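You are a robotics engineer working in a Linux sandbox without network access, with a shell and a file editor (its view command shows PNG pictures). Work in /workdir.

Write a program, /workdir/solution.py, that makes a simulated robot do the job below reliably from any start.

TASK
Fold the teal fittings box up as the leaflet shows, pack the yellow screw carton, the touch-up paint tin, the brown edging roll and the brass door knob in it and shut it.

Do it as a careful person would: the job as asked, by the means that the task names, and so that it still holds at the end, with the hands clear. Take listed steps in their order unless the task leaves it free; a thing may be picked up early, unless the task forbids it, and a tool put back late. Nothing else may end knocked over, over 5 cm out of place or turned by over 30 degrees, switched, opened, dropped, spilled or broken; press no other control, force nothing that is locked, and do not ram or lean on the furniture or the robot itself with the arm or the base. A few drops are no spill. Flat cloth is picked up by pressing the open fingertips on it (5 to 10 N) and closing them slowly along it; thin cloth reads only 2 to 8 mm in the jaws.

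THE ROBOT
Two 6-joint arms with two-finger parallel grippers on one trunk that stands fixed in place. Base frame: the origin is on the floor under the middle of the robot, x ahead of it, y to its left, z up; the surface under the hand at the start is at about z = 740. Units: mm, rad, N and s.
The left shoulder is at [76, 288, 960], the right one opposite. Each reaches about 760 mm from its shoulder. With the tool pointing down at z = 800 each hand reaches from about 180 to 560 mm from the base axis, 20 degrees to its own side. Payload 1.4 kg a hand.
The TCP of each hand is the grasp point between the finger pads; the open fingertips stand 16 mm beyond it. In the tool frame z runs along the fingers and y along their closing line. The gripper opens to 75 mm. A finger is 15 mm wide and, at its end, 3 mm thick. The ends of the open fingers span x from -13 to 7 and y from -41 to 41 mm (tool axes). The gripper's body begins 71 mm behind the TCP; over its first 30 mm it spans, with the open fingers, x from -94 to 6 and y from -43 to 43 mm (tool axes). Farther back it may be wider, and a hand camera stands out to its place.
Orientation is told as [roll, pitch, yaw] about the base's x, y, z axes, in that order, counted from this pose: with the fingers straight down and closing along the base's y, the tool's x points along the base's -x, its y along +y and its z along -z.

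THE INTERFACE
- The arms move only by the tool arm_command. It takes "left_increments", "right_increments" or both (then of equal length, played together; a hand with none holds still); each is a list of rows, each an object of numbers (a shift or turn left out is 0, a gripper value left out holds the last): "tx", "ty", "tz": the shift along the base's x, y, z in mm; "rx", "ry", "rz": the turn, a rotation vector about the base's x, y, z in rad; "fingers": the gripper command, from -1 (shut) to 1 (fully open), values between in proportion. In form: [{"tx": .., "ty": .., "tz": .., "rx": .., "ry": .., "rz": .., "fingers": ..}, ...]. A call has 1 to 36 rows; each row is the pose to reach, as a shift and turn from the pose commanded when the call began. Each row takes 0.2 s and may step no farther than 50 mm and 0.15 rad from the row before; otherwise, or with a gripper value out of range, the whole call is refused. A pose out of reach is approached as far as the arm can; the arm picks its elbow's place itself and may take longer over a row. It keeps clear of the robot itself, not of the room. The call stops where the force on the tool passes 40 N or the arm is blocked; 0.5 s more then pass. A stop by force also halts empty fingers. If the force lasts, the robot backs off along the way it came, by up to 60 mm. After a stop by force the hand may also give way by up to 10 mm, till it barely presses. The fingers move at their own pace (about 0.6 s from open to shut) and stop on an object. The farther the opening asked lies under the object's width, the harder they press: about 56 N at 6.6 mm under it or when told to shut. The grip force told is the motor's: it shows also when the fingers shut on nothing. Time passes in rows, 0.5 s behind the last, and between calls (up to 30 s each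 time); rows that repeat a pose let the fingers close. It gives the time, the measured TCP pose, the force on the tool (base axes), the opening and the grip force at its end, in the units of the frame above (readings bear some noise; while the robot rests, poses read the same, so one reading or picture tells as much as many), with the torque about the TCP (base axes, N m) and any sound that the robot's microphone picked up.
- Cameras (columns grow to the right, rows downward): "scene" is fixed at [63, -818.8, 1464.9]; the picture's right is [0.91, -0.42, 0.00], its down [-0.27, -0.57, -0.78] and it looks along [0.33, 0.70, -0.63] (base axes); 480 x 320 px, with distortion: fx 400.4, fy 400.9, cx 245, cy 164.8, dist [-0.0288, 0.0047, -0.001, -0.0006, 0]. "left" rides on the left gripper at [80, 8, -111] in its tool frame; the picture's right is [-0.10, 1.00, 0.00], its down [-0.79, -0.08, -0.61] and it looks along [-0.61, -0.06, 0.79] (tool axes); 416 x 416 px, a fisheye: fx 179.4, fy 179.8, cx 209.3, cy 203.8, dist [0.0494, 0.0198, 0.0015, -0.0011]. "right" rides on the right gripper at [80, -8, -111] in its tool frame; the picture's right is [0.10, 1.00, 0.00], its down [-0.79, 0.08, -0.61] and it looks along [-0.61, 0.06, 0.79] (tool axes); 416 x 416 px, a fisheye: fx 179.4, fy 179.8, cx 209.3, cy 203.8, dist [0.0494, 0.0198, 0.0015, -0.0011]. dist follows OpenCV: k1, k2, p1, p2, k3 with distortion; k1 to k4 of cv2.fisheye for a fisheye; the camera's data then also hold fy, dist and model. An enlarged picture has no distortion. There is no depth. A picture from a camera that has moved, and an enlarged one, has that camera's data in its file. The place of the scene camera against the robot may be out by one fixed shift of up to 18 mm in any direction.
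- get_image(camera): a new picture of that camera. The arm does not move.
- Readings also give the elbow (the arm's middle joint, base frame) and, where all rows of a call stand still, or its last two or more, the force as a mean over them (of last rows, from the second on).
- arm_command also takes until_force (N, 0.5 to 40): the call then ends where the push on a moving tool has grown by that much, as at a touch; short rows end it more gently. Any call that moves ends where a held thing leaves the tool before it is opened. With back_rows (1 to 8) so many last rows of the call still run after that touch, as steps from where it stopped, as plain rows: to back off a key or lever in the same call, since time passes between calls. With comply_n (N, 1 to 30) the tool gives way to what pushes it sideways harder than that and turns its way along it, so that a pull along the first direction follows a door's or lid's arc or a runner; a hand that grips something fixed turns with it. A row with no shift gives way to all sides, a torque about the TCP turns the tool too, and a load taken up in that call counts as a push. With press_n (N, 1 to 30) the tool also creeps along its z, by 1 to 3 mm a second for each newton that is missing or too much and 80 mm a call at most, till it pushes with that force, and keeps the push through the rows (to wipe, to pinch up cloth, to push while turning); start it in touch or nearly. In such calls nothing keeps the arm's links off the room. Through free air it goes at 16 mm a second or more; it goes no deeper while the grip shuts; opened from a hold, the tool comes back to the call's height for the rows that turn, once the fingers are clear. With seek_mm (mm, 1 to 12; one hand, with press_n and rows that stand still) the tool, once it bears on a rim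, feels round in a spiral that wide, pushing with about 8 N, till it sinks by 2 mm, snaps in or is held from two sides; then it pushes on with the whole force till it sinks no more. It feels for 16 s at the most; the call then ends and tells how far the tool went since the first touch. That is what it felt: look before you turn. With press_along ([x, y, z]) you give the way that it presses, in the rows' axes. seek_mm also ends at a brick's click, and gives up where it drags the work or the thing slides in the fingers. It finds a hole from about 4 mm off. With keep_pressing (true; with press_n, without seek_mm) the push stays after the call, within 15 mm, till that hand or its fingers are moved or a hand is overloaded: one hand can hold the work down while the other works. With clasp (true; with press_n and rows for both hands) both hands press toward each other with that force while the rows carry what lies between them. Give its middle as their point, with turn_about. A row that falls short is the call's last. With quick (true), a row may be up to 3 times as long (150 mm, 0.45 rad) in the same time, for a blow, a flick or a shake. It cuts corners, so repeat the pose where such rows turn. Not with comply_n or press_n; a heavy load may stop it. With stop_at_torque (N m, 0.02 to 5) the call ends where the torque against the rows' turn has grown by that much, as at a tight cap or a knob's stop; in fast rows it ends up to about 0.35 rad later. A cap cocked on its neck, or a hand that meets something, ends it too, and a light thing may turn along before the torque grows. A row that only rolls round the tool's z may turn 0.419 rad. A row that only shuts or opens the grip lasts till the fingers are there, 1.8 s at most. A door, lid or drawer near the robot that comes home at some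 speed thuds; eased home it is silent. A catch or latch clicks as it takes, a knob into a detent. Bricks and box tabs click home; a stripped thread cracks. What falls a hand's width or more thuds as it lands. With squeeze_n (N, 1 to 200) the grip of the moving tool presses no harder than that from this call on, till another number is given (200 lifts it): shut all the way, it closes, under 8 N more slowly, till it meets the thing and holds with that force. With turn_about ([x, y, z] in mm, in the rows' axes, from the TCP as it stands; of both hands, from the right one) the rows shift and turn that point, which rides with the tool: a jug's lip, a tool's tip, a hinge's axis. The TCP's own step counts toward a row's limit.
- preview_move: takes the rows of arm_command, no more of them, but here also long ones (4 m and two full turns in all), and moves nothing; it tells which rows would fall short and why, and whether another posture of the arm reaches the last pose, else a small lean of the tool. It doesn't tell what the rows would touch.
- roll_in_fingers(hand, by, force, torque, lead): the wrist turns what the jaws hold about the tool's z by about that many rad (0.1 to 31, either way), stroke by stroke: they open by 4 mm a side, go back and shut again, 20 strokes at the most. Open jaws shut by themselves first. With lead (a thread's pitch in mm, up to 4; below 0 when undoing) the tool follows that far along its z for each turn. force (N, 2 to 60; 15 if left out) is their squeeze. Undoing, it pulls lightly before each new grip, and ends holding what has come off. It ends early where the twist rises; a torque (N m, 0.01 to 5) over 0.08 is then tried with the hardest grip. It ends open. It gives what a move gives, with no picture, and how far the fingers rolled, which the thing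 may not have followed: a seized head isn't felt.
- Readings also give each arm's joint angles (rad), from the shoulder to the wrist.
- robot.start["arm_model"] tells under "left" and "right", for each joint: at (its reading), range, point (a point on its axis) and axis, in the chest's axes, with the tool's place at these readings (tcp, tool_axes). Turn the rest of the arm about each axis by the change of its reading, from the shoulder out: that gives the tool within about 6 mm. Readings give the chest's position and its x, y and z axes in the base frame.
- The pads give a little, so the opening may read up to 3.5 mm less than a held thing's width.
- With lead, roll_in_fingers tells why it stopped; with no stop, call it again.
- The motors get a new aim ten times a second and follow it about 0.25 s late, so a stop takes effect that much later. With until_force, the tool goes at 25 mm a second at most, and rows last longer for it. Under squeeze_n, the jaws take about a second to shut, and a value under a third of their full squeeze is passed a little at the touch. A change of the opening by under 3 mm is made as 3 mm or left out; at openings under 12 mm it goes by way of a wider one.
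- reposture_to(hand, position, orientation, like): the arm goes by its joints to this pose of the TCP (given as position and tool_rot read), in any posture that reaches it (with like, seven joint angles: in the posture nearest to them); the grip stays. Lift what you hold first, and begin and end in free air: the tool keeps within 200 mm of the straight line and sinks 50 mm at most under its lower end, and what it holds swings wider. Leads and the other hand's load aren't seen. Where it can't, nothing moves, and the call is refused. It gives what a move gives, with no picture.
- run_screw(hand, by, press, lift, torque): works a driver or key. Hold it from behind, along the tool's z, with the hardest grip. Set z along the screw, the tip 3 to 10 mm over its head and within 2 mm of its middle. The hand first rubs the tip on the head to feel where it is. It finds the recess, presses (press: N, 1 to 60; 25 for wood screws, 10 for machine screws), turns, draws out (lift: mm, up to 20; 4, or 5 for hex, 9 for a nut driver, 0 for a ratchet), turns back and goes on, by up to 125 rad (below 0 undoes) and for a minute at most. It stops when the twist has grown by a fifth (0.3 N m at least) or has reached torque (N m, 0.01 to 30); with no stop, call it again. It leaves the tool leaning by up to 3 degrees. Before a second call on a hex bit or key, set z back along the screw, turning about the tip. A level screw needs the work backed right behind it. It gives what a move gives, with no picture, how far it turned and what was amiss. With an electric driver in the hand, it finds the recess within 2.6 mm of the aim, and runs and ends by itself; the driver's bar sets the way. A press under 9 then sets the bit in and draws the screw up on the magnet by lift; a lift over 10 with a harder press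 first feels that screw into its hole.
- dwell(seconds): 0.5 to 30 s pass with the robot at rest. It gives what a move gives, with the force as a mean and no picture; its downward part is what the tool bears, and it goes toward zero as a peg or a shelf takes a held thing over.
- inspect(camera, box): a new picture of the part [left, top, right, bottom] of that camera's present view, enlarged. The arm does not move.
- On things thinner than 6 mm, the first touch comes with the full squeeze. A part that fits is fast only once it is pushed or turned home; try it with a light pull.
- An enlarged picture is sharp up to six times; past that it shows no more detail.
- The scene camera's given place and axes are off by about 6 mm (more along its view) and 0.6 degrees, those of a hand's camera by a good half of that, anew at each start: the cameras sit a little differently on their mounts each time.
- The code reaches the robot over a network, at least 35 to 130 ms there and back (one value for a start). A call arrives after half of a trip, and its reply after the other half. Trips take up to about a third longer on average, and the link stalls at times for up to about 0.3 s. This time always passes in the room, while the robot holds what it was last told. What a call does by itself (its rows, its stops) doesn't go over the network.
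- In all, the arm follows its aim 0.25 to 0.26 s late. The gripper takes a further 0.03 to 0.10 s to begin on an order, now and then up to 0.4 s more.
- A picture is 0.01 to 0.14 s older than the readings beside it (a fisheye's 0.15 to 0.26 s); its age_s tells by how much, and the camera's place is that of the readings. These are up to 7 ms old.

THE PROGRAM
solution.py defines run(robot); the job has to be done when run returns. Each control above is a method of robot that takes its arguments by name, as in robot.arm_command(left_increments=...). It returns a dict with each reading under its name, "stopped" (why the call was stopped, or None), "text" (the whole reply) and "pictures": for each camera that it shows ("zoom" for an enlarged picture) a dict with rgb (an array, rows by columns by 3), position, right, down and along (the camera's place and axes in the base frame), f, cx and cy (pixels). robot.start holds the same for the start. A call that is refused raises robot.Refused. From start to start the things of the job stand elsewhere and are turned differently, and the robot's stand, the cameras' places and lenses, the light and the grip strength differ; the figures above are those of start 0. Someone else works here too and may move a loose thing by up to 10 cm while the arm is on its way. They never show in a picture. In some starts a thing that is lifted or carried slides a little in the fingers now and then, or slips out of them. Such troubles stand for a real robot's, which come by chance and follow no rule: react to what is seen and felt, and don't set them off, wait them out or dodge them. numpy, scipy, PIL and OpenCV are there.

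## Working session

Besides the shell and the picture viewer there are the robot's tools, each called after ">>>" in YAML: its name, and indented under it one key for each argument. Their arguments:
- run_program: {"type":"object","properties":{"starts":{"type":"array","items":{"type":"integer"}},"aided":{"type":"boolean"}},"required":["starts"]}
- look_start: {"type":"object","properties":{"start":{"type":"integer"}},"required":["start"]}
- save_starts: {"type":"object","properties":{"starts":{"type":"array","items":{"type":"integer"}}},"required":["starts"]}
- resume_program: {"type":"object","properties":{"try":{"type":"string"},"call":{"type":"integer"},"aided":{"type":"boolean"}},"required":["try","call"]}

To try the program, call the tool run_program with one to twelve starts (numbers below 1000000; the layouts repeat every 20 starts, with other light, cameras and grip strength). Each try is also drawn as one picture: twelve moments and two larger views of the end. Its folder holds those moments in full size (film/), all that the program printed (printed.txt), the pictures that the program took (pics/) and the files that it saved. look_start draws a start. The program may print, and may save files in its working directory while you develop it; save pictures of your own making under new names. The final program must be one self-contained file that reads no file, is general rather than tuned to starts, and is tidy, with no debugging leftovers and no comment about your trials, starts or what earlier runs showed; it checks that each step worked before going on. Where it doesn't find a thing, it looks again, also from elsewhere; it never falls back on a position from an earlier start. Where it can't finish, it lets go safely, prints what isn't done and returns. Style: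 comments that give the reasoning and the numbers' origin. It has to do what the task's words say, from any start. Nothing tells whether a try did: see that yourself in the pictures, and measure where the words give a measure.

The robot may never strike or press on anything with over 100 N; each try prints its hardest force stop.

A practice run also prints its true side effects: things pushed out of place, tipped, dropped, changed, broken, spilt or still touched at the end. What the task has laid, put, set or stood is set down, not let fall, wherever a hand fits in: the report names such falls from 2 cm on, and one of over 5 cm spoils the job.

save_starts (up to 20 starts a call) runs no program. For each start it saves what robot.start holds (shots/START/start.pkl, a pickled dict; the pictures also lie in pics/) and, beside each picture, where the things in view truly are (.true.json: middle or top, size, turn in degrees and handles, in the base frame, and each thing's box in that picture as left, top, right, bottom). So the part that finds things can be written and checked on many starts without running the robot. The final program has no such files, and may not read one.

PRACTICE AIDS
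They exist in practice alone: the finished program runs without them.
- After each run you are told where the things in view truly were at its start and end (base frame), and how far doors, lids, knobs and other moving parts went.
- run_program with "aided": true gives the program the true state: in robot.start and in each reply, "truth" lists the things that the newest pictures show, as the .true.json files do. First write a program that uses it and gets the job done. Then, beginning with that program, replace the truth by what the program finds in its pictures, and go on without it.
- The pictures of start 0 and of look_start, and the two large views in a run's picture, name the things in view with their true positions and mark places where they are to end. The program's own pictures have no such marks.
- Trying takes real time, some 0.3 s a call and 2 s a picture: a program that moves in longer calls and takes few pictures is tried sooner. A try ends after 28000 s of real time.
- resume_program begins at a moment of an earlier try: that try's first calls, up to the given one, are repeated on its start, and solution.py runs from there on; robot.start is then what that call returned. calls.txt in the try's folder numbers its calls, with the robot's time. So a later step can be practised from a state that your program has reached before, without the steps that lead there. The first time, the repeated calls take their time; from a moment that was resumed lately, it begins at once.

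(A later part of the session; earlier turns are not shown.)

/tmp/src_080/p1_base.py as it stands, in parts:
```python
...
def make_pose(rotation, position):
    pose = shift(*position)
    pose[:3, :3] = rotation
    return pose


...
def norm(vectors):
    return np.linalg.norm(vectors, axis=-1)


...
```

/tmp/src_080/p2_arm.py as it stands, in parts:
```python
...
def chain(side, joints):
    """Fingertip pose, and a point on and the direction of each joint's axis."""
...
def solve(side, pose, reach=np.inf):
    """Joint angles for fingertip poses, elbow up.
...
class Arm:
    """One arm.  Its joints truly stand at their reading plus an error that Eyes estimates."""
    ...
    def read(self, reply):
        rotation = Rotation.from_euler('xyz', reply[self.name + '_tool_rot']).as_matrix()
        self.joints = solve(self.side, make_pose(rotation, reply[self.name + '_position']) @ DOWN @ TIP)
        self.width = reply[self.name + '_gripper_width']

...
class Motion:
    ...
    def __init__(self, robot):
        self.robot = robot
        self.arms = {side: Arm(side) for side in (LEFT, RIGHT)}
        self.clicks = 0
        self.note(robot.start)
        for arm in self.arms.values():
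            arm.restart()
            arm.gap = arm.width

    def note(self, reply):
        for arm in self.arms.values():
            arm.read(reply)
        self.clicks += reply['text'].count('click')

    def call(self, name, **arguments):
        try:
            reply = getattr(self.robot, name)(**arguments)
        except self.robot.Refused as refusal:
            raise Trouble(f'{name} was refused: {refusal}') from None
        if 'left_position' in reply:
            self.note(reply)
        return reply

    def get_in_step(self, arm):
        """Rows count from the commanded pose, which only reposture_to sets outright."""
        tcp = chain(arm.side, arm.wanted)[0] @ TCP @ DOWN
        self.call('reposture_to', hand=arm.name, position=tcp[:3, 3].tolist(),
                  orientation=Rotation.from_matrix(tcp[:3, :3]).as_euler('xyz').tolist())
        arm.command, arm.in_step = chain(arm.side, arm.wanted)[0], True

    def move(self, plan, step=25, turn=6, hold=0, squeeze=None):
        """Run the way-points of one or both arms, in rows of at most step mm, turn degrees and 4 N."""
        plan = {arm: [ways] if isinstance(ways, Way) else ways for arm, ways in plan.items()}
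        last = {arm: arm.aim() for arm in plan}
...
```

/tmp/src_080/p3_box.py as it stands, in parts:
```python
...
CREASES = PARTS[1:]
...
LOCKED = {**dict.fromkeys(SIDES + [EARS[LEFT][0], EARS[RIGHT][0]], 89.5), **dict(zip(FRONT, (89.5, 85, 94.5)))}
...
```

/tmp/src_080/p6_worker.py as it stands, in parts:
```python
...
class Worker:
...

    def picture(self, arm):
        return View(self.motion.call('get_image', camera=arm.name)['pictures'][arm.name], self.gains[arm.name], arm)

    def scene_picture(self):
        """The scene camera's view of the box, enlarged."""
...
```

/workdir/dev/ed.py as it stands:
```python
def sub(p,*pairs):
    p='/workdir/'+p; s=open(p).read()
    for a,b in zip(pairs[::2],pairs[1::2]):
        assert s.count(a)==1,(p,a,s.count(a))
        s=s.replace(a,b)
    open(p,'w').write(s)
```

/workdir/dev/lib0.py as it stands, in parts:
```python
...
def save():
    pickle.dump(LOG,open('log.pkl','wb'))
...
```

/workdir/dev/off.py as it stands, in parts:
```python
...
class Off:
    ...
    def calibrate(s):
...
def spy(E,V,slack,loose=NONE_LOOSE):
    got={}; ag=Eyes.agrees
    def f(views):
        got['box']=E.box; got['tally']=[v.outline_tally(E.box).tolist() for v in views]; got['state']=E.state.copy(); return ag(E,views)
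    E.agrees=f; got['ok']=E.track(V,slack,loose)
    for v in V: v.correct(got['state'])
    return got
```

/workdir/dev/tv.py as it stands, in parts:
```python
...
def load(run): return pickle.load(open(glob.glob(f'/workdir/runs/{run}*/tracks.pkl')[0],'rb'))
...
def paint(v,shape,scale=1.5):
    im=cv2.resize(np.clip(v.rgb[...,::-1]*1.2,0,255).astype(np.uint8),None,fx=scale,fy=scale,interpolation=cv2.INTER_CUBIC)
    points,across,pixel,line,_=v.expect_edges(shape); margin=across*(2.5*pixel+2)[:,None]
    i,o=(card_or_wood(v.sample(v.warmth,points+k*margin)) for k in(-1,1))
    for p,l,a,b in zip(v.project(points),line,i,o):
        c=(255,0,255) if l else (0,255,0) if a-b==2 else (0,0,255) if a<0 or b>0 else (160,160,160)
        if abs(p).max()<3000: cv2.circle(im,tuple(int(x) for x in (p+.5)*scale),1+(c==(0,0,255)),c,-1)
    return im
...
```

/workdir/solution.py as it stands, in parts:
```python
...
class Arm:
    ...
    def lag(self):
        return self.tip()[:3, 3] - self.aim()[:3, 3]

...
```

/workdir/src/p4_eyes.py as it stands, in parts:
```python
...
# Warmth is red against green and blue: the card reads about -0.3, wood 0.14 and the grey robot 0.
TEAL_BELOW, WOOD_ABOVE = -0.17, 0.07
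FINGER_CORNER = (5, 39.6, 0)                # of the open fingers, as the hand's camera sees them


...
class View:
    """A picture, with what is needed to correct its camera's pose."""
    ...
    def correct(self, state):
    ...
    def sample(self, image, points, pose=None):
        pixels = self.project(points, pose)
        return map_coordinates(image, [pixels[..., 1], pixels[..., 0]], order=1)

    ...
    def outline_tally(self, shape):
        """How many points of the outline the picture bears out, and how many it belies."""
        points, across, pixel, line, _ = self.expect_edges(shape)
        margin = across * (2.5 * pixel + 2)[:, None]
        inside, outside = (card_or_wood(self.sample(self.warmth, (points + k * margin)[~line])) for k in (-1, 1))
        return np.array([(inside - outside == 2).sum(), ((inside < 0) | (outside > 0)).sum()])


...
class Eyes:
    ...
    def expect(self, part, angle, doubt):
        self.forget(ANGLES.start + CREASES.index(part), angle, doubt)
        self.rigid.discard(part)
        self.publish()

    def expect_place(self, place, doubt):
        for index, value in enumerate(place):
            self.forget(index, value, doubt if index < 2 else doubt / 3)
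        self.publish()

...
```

>>> resume_program:
  try: "080_start204"
  call: 578
  aided: true

```text
start 204: the program ran to its end; ended at 1088 s after 13 calls; force stops 0; side effects: spares flap is still touched; picture: runs/082_start204/film.png
truly, at the start (base frame, mm): teal fittings box middle [396.0, -63.0, 741.0], turned -72.0 degrees; yellow screw carton middle [440.0, 145.0, 752.0], turned -130.0 degrees; teal fittings box inside top [398.0, -63.0, 743.0], turned -72.0 degrees; touch-up paint tin middle [541.0, 194.0, 755.0], turned 68.0 degrees; brown edging roll middle [440.0, -240.0, 751.0], turned -128.0 degrees; brass door knob middle [253.0, -269.0, 753.0], turned -108.0 degrees; teal fittings box right front ear middle [335.0, -209.0, 741.0], turned to -0.0 degrees (shut 90.0, open 0.0); teal fittings box right side middle [432.0, -178.0, 741.0], turned to 0.0 degrees (shut 90.0, open 0.0); teal fittings box front wall middle [300.0, -94.0, 741.0], turned to -0.0 degrees (shut 90.0, open 0.0); teal fittings box wall top middle [274.0, -102.0, 741.0], turned to -0.0 degrees (shut 90.0, open 0.0); teal fittings box inner wall middle [248.0, -110.0, 741.0], turned to 0.0 degrees (shut 90.0, open 0.0); teal fittings box right back ear middle [528.0, -148.0, 741.0], turned to 0.0 degrees (shut 90.0, open 0.0); teal fittings box back wall middle [492.0, -33.0, 741.0], turned to -0.0 degrees (shut 90.0, open 0.0); teal fittings box left front ear middle [262.0, 21.0, 741.0], turned to -0.0 degrees (shut 90.0, open 0.0); teal fittings box left side middle [360.0, 52.0, 741.0], turned to 0.0 degrees (shut 90.0, open 0.0); teal fittings box left back ear middle [455.0, 82.0, 741.0], turned to 0.0 degrees (shut 90.0, open 0.0)
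truly, at the end (base frame, mm): teal fittings box middle [399.0, 6.0, 741.0], turned -46.0 degrees; yellow screw carton middle [387.0, 62.0, 755.0], turned 133.0 degrees; teal fittings box inside top [400.0, 7.0, 743.0], turned -46.0 degrees; touch-up paint tin middle [353.0, 16.0, 758.0], turned 45.0 degrees; brown edging roll middle [453.0, 1.0, 754.0], turned -96.0 degrees; brass door knob middle [412.0, -37.0, 756.0], turned 179.0 degrees; teal fittings box wall top middle [346.0, -45.0, 790.0], turned to 87.8 degrees (shut 90.0, open 0.0); teal fittings box front wall middle [344.0, -47.0, 766.0], turned to 89.4 degrees (shut 90.0, open 0.0); teal fittings box inner wall middle [349.0, -42.0, 766.0], turned to 91.3 degrees (shut 90.0, open 0.0); teal fittings box left lid wing middle [453.0, 187.0, 829.0], turned to 85.8 degrees (shut 90.0, open 0.0); teal fittings box lid flap middle [557.0, 157.0, 872.0], turned to 86.0 degrees (shut 90.0, open 0.0); teal fittings box lid middle [524.0, 125.0, 813.0], turned to 1.1 degrees (shut 90.0, open 0.0); teal fittings box right side middle [466.0, -64.0, 766.0], turned to 89.3 degrees (shut 90.0, open 0.0); teal fittings box left side middle [332.0, 76.0, 766.0], turned to 89.1 degrees (shut 90.0, open 0.0); teal fittings box right back ear middle [501.0, 7.0, 766.0], turned to 86.9 degrees (shut 90.0, open 0.0); teal fittings box left back ear middle [405.0, 109.0, 766.0], turned to 85.9 degrees (shut 90.0, open 0.0)
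truly, parts that move: teal fittings box right front ear turns from 90 (shut) to 0 (open) degrees: -0 at the start, -14.7 to 143.9 on the way, 89.6 at the end; teal fittings box right side turns from 90 (shut) to 0 (open) degrees: 0 at the start, 0 to 143.1 on the way, 89.3 at the end; teal fittings box front wall turns from 90 (shut) to 0 (open) degrees: -0 at the start, -0 to 91.3 on the way, 89.4 at the end; teal fittings box wall top turns from 90 (shut) to 0 (open) degrees: -0 at the start, -0 to 88.2 on the way, 87.8 at the end; teal fittings box inner wall turns from 90 (shut) to 0 (open) degrees: 0 at the start, 0 to 110.5 on the way, 91.3 at the end; teal fittings box right back ear turns from 90 (shut) to 0 (open) degrees: 0 at the start, -14.9 to 146.1 on the way, 86.9 at the end; teal fittings box back wall turns from 90 (shut) to 0 (open) degrees: -0 at the start, -0.7 to 28.3 on the way, 27.5 at the end; teal fittings box left front ear turns from 90 (shut) to 0 (open) degrees: -0 at the start, -12.6 to 144.7 on the way, 89.6 at the end
t: 1077.7
left_position: [574.7, 222.0, 829.0]
left_tool_rot: [-0.586, -0.515, -0.485]
left_contact_force: [-13.0, -1.4, -0.5]
left_moment: [0.01, -0.12, -0.04]
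left_gripper_width: 0.0
left_gripper_force: 46.2
left_joint angles: [-0.033, 1.255, 0.0, 0.546, 1.229, 0.817, -0.632]
left_elbow: [331.1, 309.1, 1042.0]
right_position: [342.9, -70.6, 775.2]
right_tool_rot: [-0.532, -0.026, 2.297]
right_contact_force: [-2.0, -1.7, 1.8]
right_moment: [0.03, -0.05, -0.03]
right_gripper_width: 0.0
right_gripper_force: 44.4
right_joint angles: [0.812, 0.393, 0.0, 2.485, -0.269, 1.592, -1.484]
right_elbow: [143.0, -212.0, 1204.0]
left joints allow a turn about the tool's z of: [1.396, -0.175]
chest position: [-0.0, -0.2, 960.0]
chest axes: [[1.0, 0.0, 0.0], [0.0, 1.0, 0.0], [0.0, 0.0, 1.0]]
start 1077.7 [574.7, 222.0, 829.0] [-0.586, -0.515, -0.485] [-0.033, 1.255, 0.0, 0.546, 1.229, 0.817, -0.632] [331.1, 309.1, 1042.0] [-13.0, -1.4, -0.5]
pic0 None None None None None None
dwell 1081.4 [570.8, 221.5, 822.4] [-0.602, -0.493, -0.48] [-0.031, 1.279, 0.0, 0.525, 1.251, 0.817, -0.632] [333.0, 309.1, 1036.2] [-8.8, -1.0, -0.4]
pic1 None None None None None None
move 1082.6 [560.1, 222.6, 831.0] [-0.608, -0.482, -0.473] [-0.035, 1.187, 0.0, 0.672, 1.208, 0.817, -0.634] [325.2, 309.0, 1059.0] [5.2, 0.1, 1.6]
pic None None None None None None
move 1083.8 [542.0, 224.2, 834.5] [-0.625, -0.452, -0.468] [-0.04, 1.105, 0.0, 0.824, 1.178, 0.819, -0.641] [316.1, 309.9, 1078.8] [7.6, 1.2, -0.2]
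pic None None None None None None
move 1085.1 [532.6, 228.9, 846.9] [-0.621, -0.459, -0.468] [-0.049, 1.026, 0.0, 0.925, 1.155, 0.819, -0.653] [305.7, 312.0, 1096.9] [7.7, 1.2, -0.9]
pic None None None None None None
move 1086.3 [520.9, 232.8, 858.5] [-0.62, -0.461, -0.469] [-0.058, 0.955, 0.0, 1.012, 1.145, 0.819, -0.665] [294.8, 314.0, 1113.0] [7.2, 0.9, -0.4]
pic None None None None None None
move 1087.5 [509.0, 237.5, 870.4] [-0.62, -0.459, -0.468] [-0.07, 0.89, 0.0, 1.086, 1.15, 0.819, -0.681] [285.2, 316.0, 1126.1] [6.9, 1.6, -0.2]
pic None None None None None None
```

```bash
cd /workdir; cp /tmp/solution_080.py solution.py; cmp solution.py runs/080_start204/solution.py && echo restored; cp /tmp/src_080/p4_eyes.py src/; ls runs/082_start204 runs/082_start204/pics | tail -30; python3 - <<'EOF'
import pickle, numpy as np
from PIL import Image
log=pickle.load(open('/workdir/runs/082_start204/log.pkl','rb'))
ims=[]
for tag,r in log:
    if tag.startswith('pic'):
        p=r['pictures']['left']; print(tag,p['position'],p.get('age_s'),[k for k in p if k!='rgb'] if tag=='pic0' else '')
        ims.append(np.asarray(p['rgb'],np.uint8))
a,b=ims[:2]
Image.fromarray(np.hstack([a,b,(a//2+b//2)])).save('/tmp/lag.png')
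EOF
```

```text
restored
runs/082_start204:
calls.txt
film
film.png
log.pkl
pics
printed.txt
solution.py

runs/082_start204/pics:
636_left.json
636_left.png
638_left.json
638_left.png
640_left.json
640_left.png
642_left.json
642_left.png
644_left.json
644_left.png
646_left.json
646_left.png
648_left.json
648_left.png
pic0 [505.2 334.7 864.3] 0.179 ['position', 'right', 'down', 'along', 'f', 'cx', 'cy', 'fy', 'dist', 'model', 'age_s']
pic1 [504.  334.1 861. ] 0.176 
pic [493.8 335.3 870.9] 0.203 
pic [477.1 337.1 875.9] 0.186 
pic [466.9 341.7 888. ] 0.203 
pic [455.1 345.5 899.5] 0.177 
pic [443.2 350.2 911.4] 0.194 
```

View /tmp/lag.png

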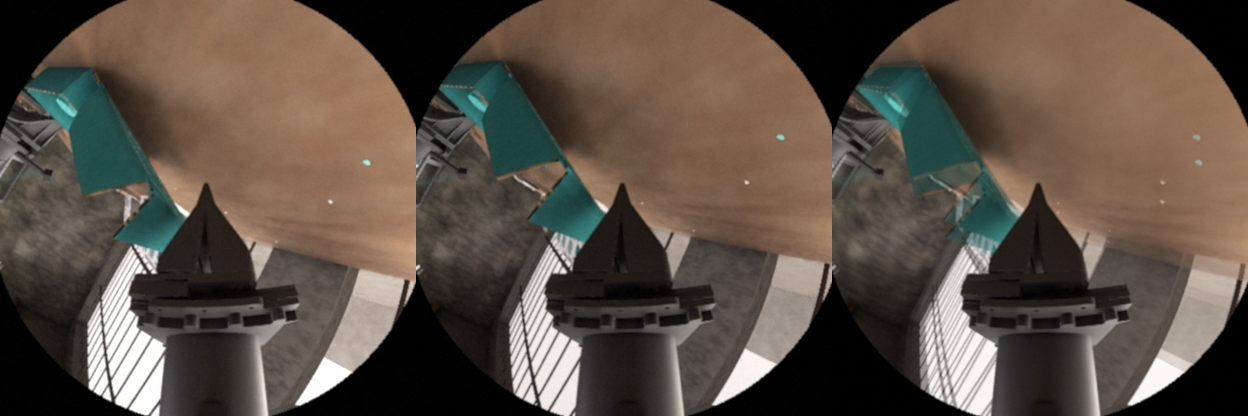

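```bash
cd /workdir; cat dev/devlog.py | head -120; cat dev/load.py; ls runs/077_start166 2>/dev/null || ls -d runs/077*; cat dev/tv.py | head -30
```

```text
# ======== dev harness (not part of the final program)
import pickle, sys, os, time, glob
np.set_printoptions(precision=1,suppress=True,linewidth=200,legacy='1.25')
CFG=dict(resume=None,override=False,stop=None,verbose=True,troubles=99)
N=[0]; SPENT={}; JL=[]; TRUTH={}; TRACKS=[]; CK={}; JOB=[]; PICS={}; LAST={}
SHORT={p:''.join(w[0] for w in p.split()) for p in CREASES}; SHORT.update({'lid':'lid','flap':'flap'})
def note_truth(r):
    for t in r.get('truth',[]):
        TRUTH[t['name'].replace('teal fittings box ','').replace('lid wing','wing').replace('lid flap','flap')]=(N[0],t)
def tang(p): return TRUTH[p][1]['now'] if p in TRUTH else np.nan
def tplace():
    if 'teal fittings box' not in TRUTH: return np.full(3,np.nan)
    b=TRUTH['teal fittings box'][1]; return np.array([*b['centre'][:2],(b['yaw']+270)%360-180])
def say(*a):
    if CFG['verbose']: print(N[0],*a)
    with open('full.txt','a') as f: print(N[0],*a,file=f)
def quiet(*a):
    with open('full.txt','a') as f: print(N[0],*a,file=f)
def ints(x): return ','.join('%.0f'%v for v in x)
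def caller():
    f=sys._getframe(2); names=[]
    while f:
        if f.f_code.co_name not in('call','send','move','_logged','slipping','<listcomp>','until','run','_until','_run','<genexpr>','_track','_picture'): names.append(f.f_code.co_name)
        if f.f_code.co_name=='run': break
        f=f.f_back
    return '<'.join(names[:3])
_call=Motion.call
def _logged(self,name,**kw):
    t0=time.time(); q0={s:a.joints for s,a in self.arms.items()}
    r=_call(self,name,**kw); N[0]+=1; SPENT[name]=SPENT.get(name,np.zeros(2))+[1,time.time()-t0]; LAST['t']=r.get('t',LAST.get('t'))
    for a in self.arms.values():
        if a.name+'_increments' in kw: JL.append((N[0],caller(),a.side,q0[a.side],a.joints,a.wanted,solve(a.side,a.command),a.sense.copy(),a.push.copy(),len(kw[a.name+'_increments'])))
    pass; note_truth(r); LAST['r']=r
    odd=[l for l in r['text'].split('\n') if l and not l.startswith(('stops so far','t:','left_','right_','chest','left joints','right joints'))]
    if name=='arm_command' and JOB:
        j=JOB[0]; inv=np.linalg.inv(j.box.pose)
        for a in self.arms.values():
            if a.name+'_increments' in kw or r['stopped'] or norm(a.push)>1:
                quiet(caller(),a.name[0],ints(apply(inv,a.aim()[:3,3])),'lag',ints(inv[:3,:3]@a.lag()),'F',ints(inv[:3,:3]@r[a.name+'_contact_force']),'w%.1f'%a.width,
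                      ' '.join(f'{SHORT[p]}{tang(p)}' for p in (j.loose.creases if j.loose else ()) if TRUTH.get(p,(0,))[0]==N[0]))
        if odd: say('!!',caller(),[o[:70] for o in odd]); quiet(odd)
    return r
Motion.call=_logged
_vinit=View.__init__
def _view(self,picture,gains,arm=None):
    _vinit(self,picture,gains,arm); self.n=N[0]
    PICS[N[0]]=(dict(picture),gains,arm and (arm.side,arm.joints.copy(),arm.sense.copy()),{k:v[1] for k,v in TRUTH.items()})
View.__init__=_view
_agr=Eyes.agrees
def _agrees(self,views):
    LAST['tally']=sum(v.outline_tally(self.box) for v in views); LAST['box']=self.box; return _agr(self,views) or CFG['override']
Eyes.agrees=_agrees
_track0=Eyes.track
def _track(self,views,slack,loose=NONE_LOOSE):
    rec=dict(n=N[0],state=self.state.copy(),cov=self.covariance.copy(),views=[v.n for v in views],slack=slack,loose=loose and (loose.creases,np.array(loose.choices)),
             truth={p:tang(p) for p in CREASES},tplace=tplace(),who=caller()); before=self.box.place
    ok=_track0(self,views,slack,loose); rec['after']=self.state.copy(); TRACKS.append(rec)
    tally=LAST['tally']; B=LAST['box']; A=B.angles
    bad=[p for p in CREASES if abs(A[p]-tang(p))>(6 if p not in FRONT+BACK else 12) and TRUTH[p][0]>=views[0].n]
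    show=[p for p in CREASES if p in bad or (loose and p in loose.creases)]
    (say if bad or not ok else quiet)('see',rec['who'],'OK' if ok else 'NO',ints(tally),'at',ints(B.place),'by',ints(B.place-before),'err',ints(B.place-tplace()),
        *[f'{SHORT[p]} {A[p]:.0f}/{tang(p)}'+'*'*(p in bad) for p in show])
    if CFG['override']:
        for p in bad: self.expect(p,tang(p),2)
        return True
    return ok
Eyes.track=_track
def dump(j):
    plain=lambda o,skip=():{k:v for k,v in vars(o).items() if k not in skip}
    return pickle.dumps(dict(arms={s:plain(a) for s,a in j.arms.items()},clicks=j.motion.clicks,state=j.eyes.state,cov=j.eyes.covariance,room=plain(j.room,("arms",)),
        job=plain(j,('motion','arms','eyes','room','scene','loose','carried')),loose=j.loose and tuple(j.loose),scene=PICS[0],truth=TRUTH))
def restore(j,blob):
    d=pickle.loads(blob)
    for s,a in j.arms.items(): vars(a).update(d['arms'][s])
    j.motion.clicks=d['clicks']; j.eyes.state,j.eyes.covariance=d['state'],d['cov']; j.eyes.publish(); vars(j.room).update(d['room']); vars(j).update(d['job'])
    j.loose=Loose(*d['loose']) if d['loose'] else NONE_LOOSE; TRUTH.update(d['truth']); j.room.arms=j.arms; j.room.barred=[]
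    if j.locked:
        for p,a in LOCKED.items(): j.eyes.expect(p,a,0.3)
        j.eyes.rigid.update(LOCKED)
    j.eyes.rigid-={p for p in LID_FLAPS if j.box.angles[p]>4}
class Halt(BaseException): pass
_until0=Job.until
def _until(self,what,done,step,tries):
    if LAST.get('skip'):
        if what!=LAST['skip']: return
        LAST['skip']=None
    if CFG['stop'] and CFG['stop'] in what: CK[N[0]]=(what,dump(self)); raise Halt
    def stepped():
        CK[N[0]]=(what,dump(self)); quiet('--',what,LAST.get('t'))
        try: step()
        except Trouble as t:
            say('TROUBLE',what,t); CFG['troubles']-=1
            if CFG['troubles']<=0: raise Halt
            raise
    _until0(self,what,done,stepped,tries)
Job.until=_until
_jinit=Job.__init__
def _init(self,robot):
    note_truth(robot.start)
    if CFG['resume']:
        run,call=CFG['resume']; what,blob=pickle.load(open(glob.glob(f'/workdir/runs/{run}_*/ck.pkl' if len(run)==3 else f'/workdir/runs/{run}/ck.pkl')[0],'rb'))[call]
        robot.start.setdefault('pictures',{}); robot.start['pictures']={'scene':pickle.loads(blob)['scene'][0]}
        _jinit(self,robot); restore(self,blob); N[0]=call; LAST['skip']=what
    else: _jinit(self,robot)
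    JOB.append(self)
Job.__init__=_init
_pin0=pinpoint
def pinpoint(mark,view,near,floor=0):
    p,c=_pin0(mark,view,near,floor)
    if caller().split('<')[0]!='spot': quiet('pinpoint',caller(),ints(p),'off',ints((p-near)[:2]),'%.2f'%c)
    return p,c
_run=run
def run(robot):
    t0=time.time()
    try: _run(robot)
    except Halt: print('halted')
    finally:
        print('calls',N[0],'real',round(time.time()-t0),'sim',LAST['t'],{k[:5]:ints(v) for k,v in SPENT.items()},'truth',' '.join(f'{SHORT[p]}{tang(p)}' for p in CREASES) if TRUTH else '')
        pickle.dump(CK,open('ck.pkl','wb')); pickle.dump(JL,open('jl.pkl','wb')); pickle.dump((TRACKS,PICS),open('tracks.pkl','wb'))
import glob,pickle,json,sys,os,time
for _f in sorted(glob.glob('/workdir/src/p*.py')): exec(compile(open(_f).read(),_f,'exec'))
np.set_printoptions(precision=1,suppress=True,linewidth=200)
runs/077_start141
runs/077_start142
runs/077_start144
runs/077_start145
runs/077_start147
runs/077_start149
runs/077_start150
runs/077_start152
runs/077_start153
runs/077_start154
runs/077_start158
runs/077_start159
"""replay logged tracks: python3 dev/tv.py RUN n n ... -> pics/sheet.png (red belied, green borne out, grey neither)"""
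import sys,glob
exec(open('/workdir/dev/rep.py').read())
def load(run): return pickle.load(open(glob.glob(f'/workdir/runs/{run}*/tracks.pkl')[0],'rb'))
def replay(rec,P,slack=None):
    arms={s:Arm(s) for s in(1,-1)}; E=Eyes(arms); E.state=rec['state'].copy(); E.covariance=rec['cov'].copy(); E.publish()
    if abs(rec['truth']['inner wall']-90)<12 and rec['truth']['wall top']>80: E.rigid.update(LOCKED)
    E.rigid-={p for p in LID_FLAPS if abs(E.box.angles[p])>2}
    V=[]
    for n in rec['views']:
        p,g,a,_=P[n]; arm=None
        if a: arm=Arm(a[0]); arm.joints,arm.sense=a[1],a[2]
        V.append(View(p,g,arm))
    got={}
    ag=E.agrees
    def spy(views):
        got['box']=E.box; got['tally']=sum(v.outline_tally(E.box) for v in views); got['state']=E.state.copy(); return ag(views)
    E.agrees=spy
    got['ok']=E.track(V,rec['slack'] if slack is None else slack,Loose(*rec['loose']) if rec['loose'] else NONE_LOOSE)
    for v in V: v.correct(got['state'])
    return E,V,got
def paint(v,shape,scale=1.5):
    im=cv2.resize(np.clip(v.rgb[...,::-1]*1.2,0,255).astype(np.uint8),None,fx=scale,fy=scale,interpolation=cv2.INTER_CUBIC)
    points,across,pixel,line,_=v.expect_edges(shape); margin=across*(2.5*pixel+2)[:,None]
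    i,o=(card_or_wood(v.sample(v.warmth,points+k*margin)) for k in(-1,1))
    for p,l,a,b in zip(v.project(points),line,i,o):
        c=(255,0,255) if l else (0,255,0) if a-b==2 else (0,0,255) if a<0 or b>0 else (160,160,160)
        if abs(p).max()<3000: cv2.circle(im,tuple(int(x) for x in (p+.5)*scale),1+(c==(0,0,255)),c,-1)
    return im
if __name__=='__main__' and len(sys.argv)>2 and 'tv.py' in sys.argv[0]:
```

```bash
cd /workdir; cat > dev/moving.py <<'EOF'
"""how far the camera moved between the last reply and the picture: python3 dev/moving.py 077"""
exec(open('/workdir/dev/load.py').read())
import collections
rows=[]
for run in sorted(glob.glob(f'/workdir/runs/{sys.argv[1]}_*')):
    T,P=pickle.load(open(run+'/tracks.pkl','rb'))
    who={n:(t['who'],t) for t in T for n in t['views']}
    for side in (1,-1):
        ns=[n for n in sorted(P) if P[n][2] and P[n][2][0]==side]
        on=[]
        for n in ns:
            p,g,a,_=P[n]
            R=Rotation.from_matrix(np.c_[p['right'],p['down'],p['along']]).as_matrix()
            on.append(np.linalg.inv(chain(side,a[1])[0])@make_pose(R,p['position']))
        on=np.array(on); mid=np.median(on[:,:3,3],0)
        for n,o in zip(ns,on):
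            rows.append((run[-3:],n,side,norm(o[:3,3]-mid),P[n][2][1][2],who.get(n,('-',))[0]))
d=np.array([r[3] for r in rows]); print(len(d),'pictures; moved percentiles 50,75,90,95,99',np.percentile(d,[50,75,90,95,99]).round(2).tolist())
for lim in (0.3,0.5,1,2,3): print(lim,(d>lim).mean().round(3))
c=collections.defaultdict(list)
for r in rows: c[r[5]].append(r[3])
for k,v in sorted(c.items(),key=lambda kv:-np.mean(np.array(kv[1])>0.6)): print('%-50s n%4d  >0.6: %.2f max %.1f'%(k,len(v),np.mean(np.array(v)>0.6),max(v)))
print(sorted([(round(r[3],1),r[0],r[1],round(r[4],2),r[5]) for r in rows])[-15:])
EOF
python3 dev/moving.py 077
```

```text
1971 pictures; moved percentiles 50,75,90,95,99 [0.5, 0.77, 1.08, 1.28, 1.68]
0.3 0.806
0.5 0.5
1 0.127
2 0.003
3 0.001
glance<tuck_flap<swing_lid                         n  11  >0.6: 0.91 max 2.1
glance<hover<swing_lid                             n  37  >0.6: 0.84 max 2.0
glance<hover<roll_front                            n  17  >0.6: 0.82 max 1.7
glance<hover<curl_front                            n  13  >0.6: 0.77 max 2.0
look<lock_front<form_front                         n  28  >0.6: 0.61 max 1.6
glance<hover<fold_ear                              n  48  >0.6: 0.56 max 2.0
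glance<hover<fold                                  n 120  >0.6: 0.55 max 3.5
look<bring<curl_front                              n  26  >0.6: 0.50 max 1.4
glance<hover<raise_back                            n  12  >0.6: 0.50 max 1.1
look<bring<lock_front                              n   2  >0.6: 0.50 max 1.2
look<curl_front<form_front                         n  24  >0.6: 0.46 max 2.3
look<fold_ear<stepped                              n  96  >0.6: 0.43 max 1.8
look<shut<stepped                                  n  22  >0.6: 0.41 max 1.0
-                                                  n 465  >0.6: 0.41 max 1.9
glance<hover<pack                                  n  48  >0.6: 0.40 max 1.1
look<survey<<lambda>                               n  24  >0.6: 0.38 max 1.2
look<raise_panel<stepped                           n 482  >0.6: 0.37 max 1.7
look<bring<swing_lid                               n  16  >0.6: 0.31 max 1.5
glance<hover<prise                                 n 122  >0.6: 0.31 max 1.5
look<bring<fold_ear                                n  42  >0.6: 0.31 max 1.2
find_box<recover                                   n  56  >0.6: 0.29 max 1.2
look<raise_back<stepped                            n  24  >0.6: 0.25 max 0.9
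glance<hover<take_hold                             n 114  >0.6: 0.22 max 1.6
look<bring<pack                                    n  12  >0.6: 0.17 max 0.7
look<bring<raise_back                              n   8  >0.6: 0.12 max 0.6
look<bring<raise_panel                             n  60  >0.6: 0.10 max 1.4
glance<hover<press                                 n  42  >0.6: 0.02 max 0.7
[(np.float64(1.8), '142', 88, np.float64(1.31), '-'), (np.float64(1.8), '147', 261, np.float64(1.14), 'look<fold_ear<stepped'), (np.float64(1.8), '150', 224, np.float64(1.57), 'look<fold_ear<stepped'), (np.float64(1.8), '153', 280, np.float64(2.75), 'look<curl_front<form_front'), (np.float64(1.8), '159', 575, np.float64(0.58), 'glance<hover<swing_lid'), (np.float64(1.9), '152', 530, np.float64(1.7), '-'), (np.float64(1.9), '158', 593, np.float64(2.66), 'glance<hover<swing_lid'), (np.float64(2.0), '142', 299, np.float64(2.75), 'glance<hover<curl_front'), (np.float64(2.0), '144', 223, np.float64(2.05), 'glance<hover<fold_ear'), (np.float64(2.0), '152', 275, np.float64(2.71), 'glance<hover<curl_front'), (np.float64(2.0), '152', 569, np.float64(2.63), 'glance<hover<swing_lid'), (np.float64(2.1), '150', 280, np.float64(2.74), 'look<curl_front<form_front'), (np.float64(2.1), '152', 575, np.float64(2.64), 'glance<tuck_flap<swing_lid'), (np.float64(2.3), '152', 285, np.float64(2.72), 'look<curl_front<form_front'), (np.float64(3.5), '141', 476, np.float64(0.79), 'glance<hover<fold')]
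```

```bash
cd /workdir; cat > /tmp/chk.py <<'EOF'
exec(open('/workdir/dev/off.py').read())
O=Off('080_start204'); E0=O.calibrate()
import copy
log=pickle.load(open('/workdir/runs/082_start204/log.pkl','rb'))
def hand(p):
    a=Arm(1); R=Rotation.from_matrix(np.c_[p['right'],p['down'],p['along']]).as_matrix()
    a.joints=solve(1,make_pose(R,p['position'])@np.linalg.inv(O.on[1])); return View(p,O.gains['left'],a)
for k,(tag,r) in enumerate(log):
    if not tag.startswith('pic'): continue
    E=copy.deepcopy(E0)
    ang=dict.fromkeys(CREASES,87.); ang.update(LOCKED); ang.update({'back wall':27.5,'lid':1,'flap':86,'left side':89,'right side':89})
    for p,a in ang.items(): E.expect(p,a,1.5)
    E.expect_place((399,6,44),3)
    g=spy(E,[hand(r['pictures']['left'])],3)
    print(tag,g['ok'],g['tally'],g['box'].place)
EOF
python3 /tmp/chk.py
```

```text
pic0 False [[151, 40]] [407.1   7.6  40.7]
pic1 True [[207, 18]] [402.9  14.2  43.8]
pic True [[149, 15]] [400.1  16.1  44.1]
pic False [[139, 28]] [401.9  16.   43.9]
pic False [[145, 40]] [400.9  15.7  44.3]
pic False [[150, 45]] [399.5  14.9  44.9]
pic False [[149, 57]] [399.1  14.2  45.1]
```

```bash
cd /workdir; cat >> /tmp/chk.py <<'EOF'
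    v=hand(r['pictures']['left']); v.correct(g['state']); ims=globals().setdefault('ims',[]); ims.append(paint(v,g['box'],1.25))
cv2.imwrite('/tmp/chk.png',np.vstack([np.hstack(ims[:3]),np.hstack(ims[3:6])]))
print(O.gains)
EOF
python3 /tmp/chk.py | tail -1
```

```text
{'scene': array([0.9, 0.8, 0.9], dtype=float32), 'right': array([1. , 1. , 1.1], dtype=float32), 'left': array([0.9, 0.9, 1. ], dtype=float32)}
```

View /tmp/chk.png

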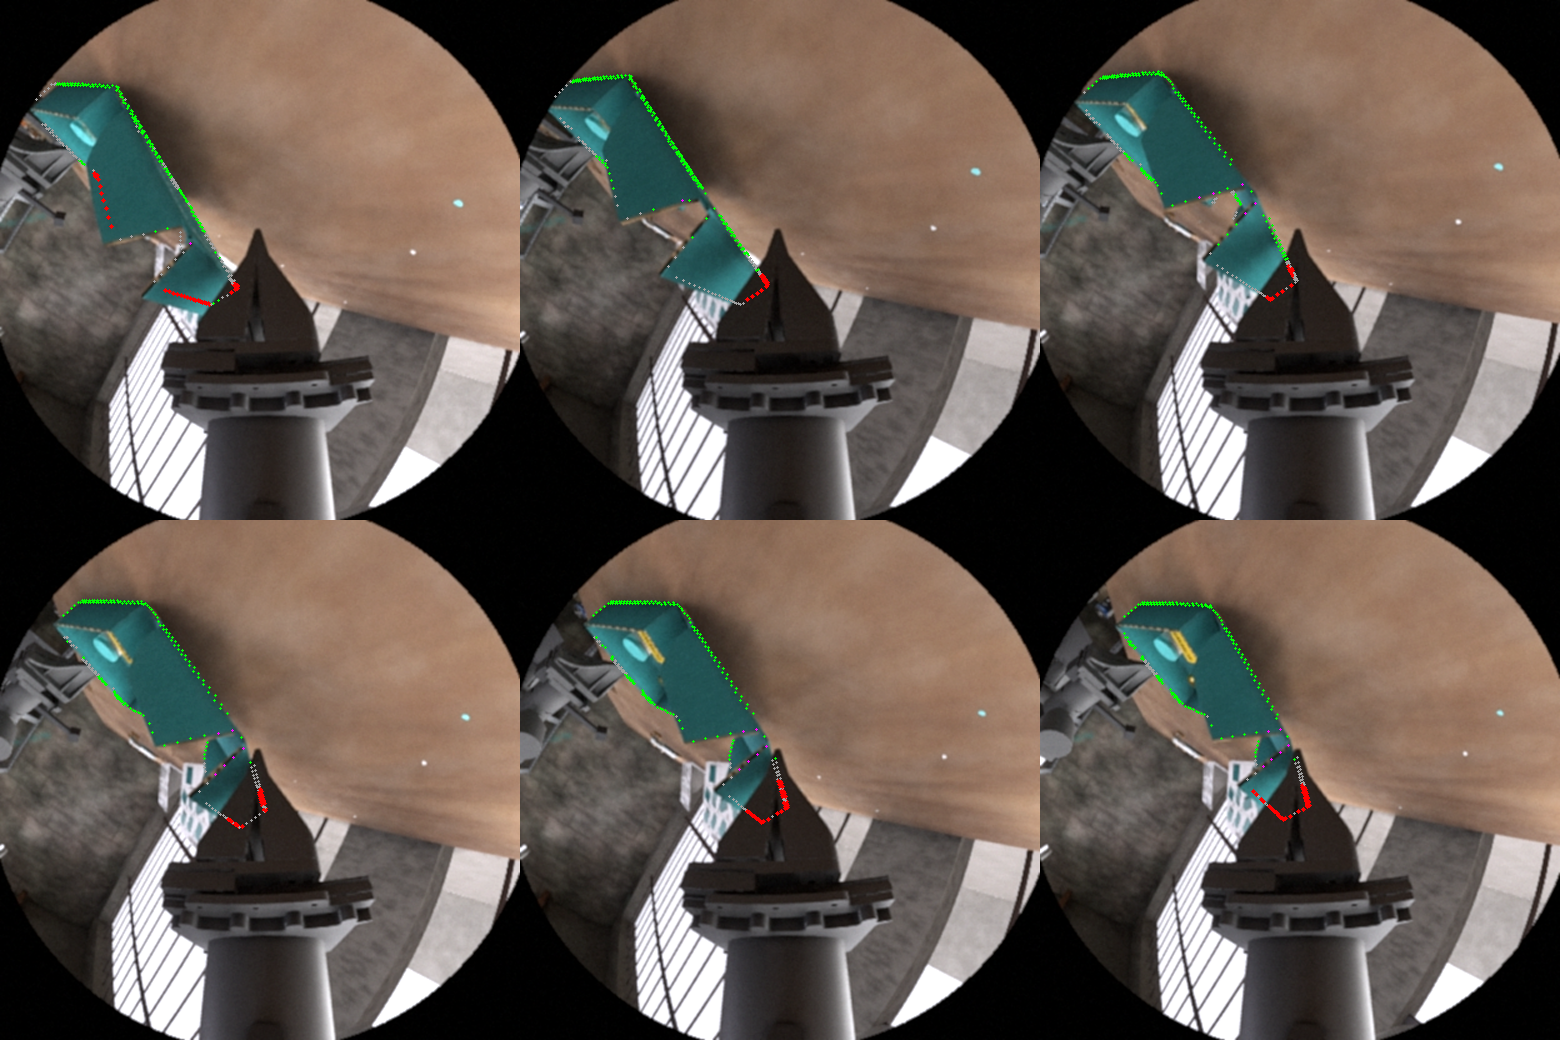

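```bash
cd /workdir; cat > /tmp/dark.py <<'EOF'
exec(open('/workdir/dev/load.py').read())
bins=np.arange(0,130,8)
print('red from ',' '.join('%4d'%b for b in bins[:-1]))
for run in sorted(glob.glob('/workdir/runs/077_*')):
    T,P=pickle.load(open(run+'/tracks.pkl','rb')); F=[];Wd=[]
    for t in T:
        if not any(k in t['who'] for k in('swing_lid','press','roll_front')) or 'glance' not in t['who']: continue
        p,g,a,_=P[t['views'][0]]
        v=View(p,g); cx,cy=v.middle.astype(int)
        z=np.s_[cy+20:cy+60,cx-14:cx+14]; F.append(v.rgb[z][...,0][v.warmth[z]>WOOD_ABOVE])
    for n in list(P)[::3]:
        p,g,a,_=P[n]
        if not a: continue
        v=View(p,g); z=np.s_[60:170,90:330]; Wd.append(v.rgb[z][...,0][v.warmth[z]>WOOD_ABOVE])
    f,w=np.concatenate(F),np.concatenate(Wd)
    print(run[-3:],'fing%',' '.join('%4.0f'%x for x in 100*np.histogram(f,bins)[0]/(len(F)*40*28)))
    print('    wood%',' '.join('%4.1f'%x for x in 100*np.histogram(w,bins)[0]/len(w)))
EOF
python3 /tmp/dark.py; cat dev/reg.py
```

```text
red from     0    8   16   24   32   40   48   56   64   72   80   88   96  104  112  120
141 fing%    0    0    0    2    2    0    0    0    0    0    0    0    0    0    0    0
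    wood%  0.0  0.1  0.2  0.4  0.4  0.6  1.0  1.7  2.5  4.8  7.9 10.1 12.9 12.9 13.7 12.0
142 fing%    0    0    0    0    2    0    0    0    0    0    0    0    0    0    0    0
    wood%  0.0  0.1  0.2  0.3  0.5  0.6  1.0  2.1  3.3  4.7  6.5 10.4 15.0 12.5 11.1 11.9
144 fing%    0    0    0    4    1    0    0    0    0    0    0    0    0    0    0    0
    wood%  0.0  0.0  0.0  0.1  0.3  0.3  0.5  1.0  1.6  2.4  3.1  4.3  8.0 14.1 19.0 15.3
145 fing%    0    0    0    0    0    0    0    0    0    0    0    0    0    0    0    0
    wood%  0.0  0.0  0.1  0.3  0.4  0.5  0.9  1.5  2.2  2.6  3.7  4.7 11.3 18.3 20.0 12.4
147 fing%    0    0    0    6    0    0    0    0    0    0    0    0    0    0    0    0
    wood%  0.1  0.1  0.2  0.3  0.4  0.5  1.2  2.1  3.1  4.0  5.5 10.2 18.6 20.9 12.5  8.4
149 fing%    0    0    0    3    0    0    0    0    0    0    0    0    0    0    0    0
    wood%  0.0  0.0  0.1  0.2  0.3  0.2  0.4  0.6  0.9  1.5  2.0  2.4  3.7  5.2 10.5 15.3
150 fing%    0    0    6    1    0    0    0    0    0    0    0    0    0    0    0    0
    wood%  0.0  0.0  0.1  0.4  0.5  0.5  1.1  1.5  2.4  3.6  7.1 10.1 13.8 16.3 12.2 10.8
152 fing%    0    0    0    4    0    0    0    0    0    0    0    0    0    0    0    0
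    wood%  0.0  0.3  1.4  4.9  4.1  1.7  1.7  2.2  2.4  3.6  4.7  5.7 11.2 12.5 10.5 13.0
153 fing%    0    0    0    0    1    1    1    0    0    0    1    1    1    1    1    0
    wood%  0.0  0.0  0.2  0.5  1.3  1.6  1.6  1.7  2.2  2.3  2.9  3.3  5.0  8.2 12.0 13.7
154 fing%    0    0    0    1    4    0    0    0    0    0    0    0    0    0    0    0
    wood%  0.0  0.2  0.8  1.9  2.7  1.8  1.2  1.7  2.4  4.2  6.2  8.4  9.4 13.2 13.5 11.3
158 fing%    0    0    0    2    0    0    0    0    0    0    0    0    0    0    0    0
    wood%  0.0  0.0  0.3  0.6  0.3  0.4  0.7  1.3  1.9  3.0  4.0  7.7 15.1 19.3 16.7 12.8
159 fing%    0    0    1    2    1    0    0    0    0    0    0    0    0    0    0    0
    wood%  0.0  0.0  0.2  0.4  0.6  0.7  0.8  1.1  1.8  2.4  4.0  5.8 12.1 15.6 13.9 14.3
"""replay all single-view tracks of some runs with the present code"""
import sys
exec(open('/workdir/dev/tv.py').read().split("if __name__")[0])
out=[]
for run in sys.argv[2:]:
    T,P=load(run)
    for rec in T:
        if len(rec['views'])!=1 and sys.argv[1]=='g': continue
        if len(rec['views'])==1 and sys.argv[1]=='l': continue
        E,V,g=replay(rec,P); by=g['box'].place-rec['state'][:3]
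        out.append((run,rec['n'],g['ok'],*g['tally'],norm(by[:2]),rec['who'][:22]))
r=np.array([o[4]/max(o[3],1) for o in out]); b=np.array([o[5] for o in out])
print(len(out),'ratio pct',np.percentile(r,[50,90,97]).round(3),'by',np.percentile(b,[50,90,97]).round(1),'least',sorted(o[3] for o in out)[:4])
print([(o[0],o[1],int(o[3]),int(o[4]),round(o[5])) for o in out if not o[2] or o[4]>0.07*o[3] or (o[5]>6 and sys.argv[1]=='g')])
```

```bash
cd /workdir; python3 - <<'EOF'
exec(open('dev/ed.py').read())
sub('src/p4_eyes.py',
"""TEAL_BELOW, WOOD_ABOVE = -0.17, 0.07
""","""TEAL_BELOW, WOOD_ABOVE = -0.17, 0.07
FINGER_RED = 50                             # the black fingers, warm in the table's glow, show less red; wood more
""",
"""        return np.array([(inside - outside == 2).sum(), ((inside < 0) | (outside > 0)).sum()])
""","""        behind_finger = self.sample(self.rgb[..., 0], (points - margin)[~line]) < FINGER_RED
        return np.array([(inside - outside == 2).sum(), ((inside < 0) & ~behind_finger | (outside > 0)).sum()])
""")
sub('src/p2_arm.py',
"""        self.clicks = 0
        self.note(robot.start)
""","""        self.clicks = 0
        self.at_rest = True
        self.note(robot.start)
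""",
"""        if 'left_position' in reply:
            self.note(reply)
        return reply
""","""        if 'left_position' in reply:
            self.note(reply)
            self.at_rest = False
        return reply

    def come_to_rest(self):
        \"\"\"A far-reaching arm still swings when its call ends; at rest no joint turns 0.005 rad in half a second.\"\"\"
        for _ in range(4):
            if self.at_rest:
                return
            before = [arm.joints for arm in self.arms.values()]
            self.call('dwell', seconds=0.5)
            self.at_rest = np.allclose([arm.joints for arm in self.arms.values()], before, rtol=0, atol=0.005)
""")
sub('src/p6_worker.py',
"""    def picture(self, arm):
        return""","""    def picture(self, arm):
        \"\"\"A picture is up to 0.26 s older than the readings that place it, so the arm has to be still.\"\"\"
        self.motion.come_to_rest()
        return""")
EOF
python3 /tmp/chk.py; grep -H " NO " runs/07[279]_*/full.txt | cut -c1-200
```

```text
pic0 False [[151, 28]] [407.1   7.6  40.7]
pic1 True [[207, 0]] [402.9  14.2  43.8]
pic True [[149, 0]] [400.1  16.1  44.1]
pic True [[139, 0]] [401.9  16.   43.9]
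pic True [[145, 0]] [400.9  15.7  44.3]
pic True [[150, 4]] [399.5  14.9  44.9]
pic True [[149, 3]] [399.1  14.2  45.1]
{'scene': array([0.9, 0.8, 0.9], dtype=float32), 'right': array([1. , 1. , 1.1], dtype=float32), 'left': array([0.9, 0.9, 1. ], dtype=float32)}
runs/072_start124/full.txt:558 see glance<hover<swing_lid NO 89,51 at 396,-14,43 by 7,-5,-2 err 5,20,8
runs/072_start124/full.txt:563 see glance<tuck_flap<swing_lid NO 51,110 at 395,-31,32 by 2,-8,-5 err 1,16,4 bw 91/23.0*
runs/072_start124/full.txt:565 see glance<tuck_flap<swing_lid NO 242,94 at 396,-36,30 by 3,-14,-6 err 2,11,2 bw 101/23.0*
runs/072_start124/full.txt:586 see look<bring<swing_lid NO 236,33 at 378,-5,45 by -7,5,-0 err 1,9,2
runs/072_start131/full.txt:576 see glance<hover<pack NO 99,14 at 387,-11,44 by 1,0,-0 err -11,6,1
runs/072_start137/full.txt:292 see glance<hover<press NO 77,13 at 466,31,40 by 1,-4,1 err -1,-1,2
runs/072_start137/full.txt:560 see glance<hover<swing_lid NO 103,17 at 387,-14,44 by -2,2,0 err -4,4,0
runs/077_start153/full.txt:405 see glance<hover<roll_front NO 120,61 at 467,32,37 by 1,-2,0 err 3,-10,0 fw 89/52.4* iw 73/59.9*
runs/077_start153/full.txt:407 see glance<hover<roll_front NO 338,50 at 466,32,37 by -0,-1,-0 err 2,-10,-0 fw 86/52.4* iw 76/59.9*
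runs/077_start153/full.txt:678 see look<raise_back<stepped NO 239,87 at 378,-2,45 by -9,10,-1 err 8,-3,-2 bw 9/0.2 lid 38/24.1*
runs/077_start153/full.txt:870 see glance<hover<swing_lid NO 66,8 at 383,-2,54 by 9,4,1 err 13,4,-1 bw 15/-0.0* lid 38/50.2*
runs/077_start153/full.txt:912 see glance<hover<swing_lid NO 63,8 at 380,-3,53 by 3,1,0 err 6,-7,-1
runs/077_start153/full.txt:954 see glance<hover<swing_lid NO 64,12 at 377,-7,53 by 0,-2,-0 err 4,-10,-1
runs/079_start171/full.txt:541 see look<raise_back<raise_back NO 204,69 at 351,-10,46 by -7,2,2 err -9,7,1 bw 16/7.3 lid 15/23.0
runs/079_start171/full.txt:819 see glance<hover<swing_lid NO 137,23 at 403,-21,43 by 8,-6,-1 err -2,2,0
runs/079_start171/full.txt:927 see glance<hover<swing_lid NO 62,15 at 399,-8,54 by 10,7,-0 err -1,19,1 bw 24/4.2* lid 31/49.1*
runs/079_start171/full.txt:929 see glance<hover<swing_lid NO 248,48 at 390,-20,54 by 1,-4,-0 err -10,7,0 bw 20/4.2* lid 32/49.1*
runs/079_start171/full.txt:991 see glance<hover<swing_lid NO 126,20 at 399,-23,44 by 7,-6,-1 err -4,1,-0
runs/079_start175/full.txt:837 see glance<hover<swing_lid NO 60,24 at 388,-3,53 by 10,7,0 err 13,10,-1 bw 24/1.5* lid 30/50.9*
runs/079_start175/full.txt:839 see glance<hover<swing_lid NO 218,59 at 377,-17,53 by -1,-7,-0 err 2,-4,-1 bw 24/1.5* lid 28/50.9*
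runs/079_start177/full.txt:237 see look<bring<fold_ear NO 398,54 at 417,3,-13 by 2,3,0 err -4,2,0
```

```bash
cd /workdir; python3 dev/tv.py 079_start177 237; ls -la pics/sheet.png
```

```text
237 True [398  30] [-4.  2.  0.] {'wall top': (-8, -0.0), 'inner wall': (4, -0.0), 'left side': (84, 87.9)}
-rw-r--r-- 1 agent agent 1442924 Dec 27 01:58 pics/sheet.png
```

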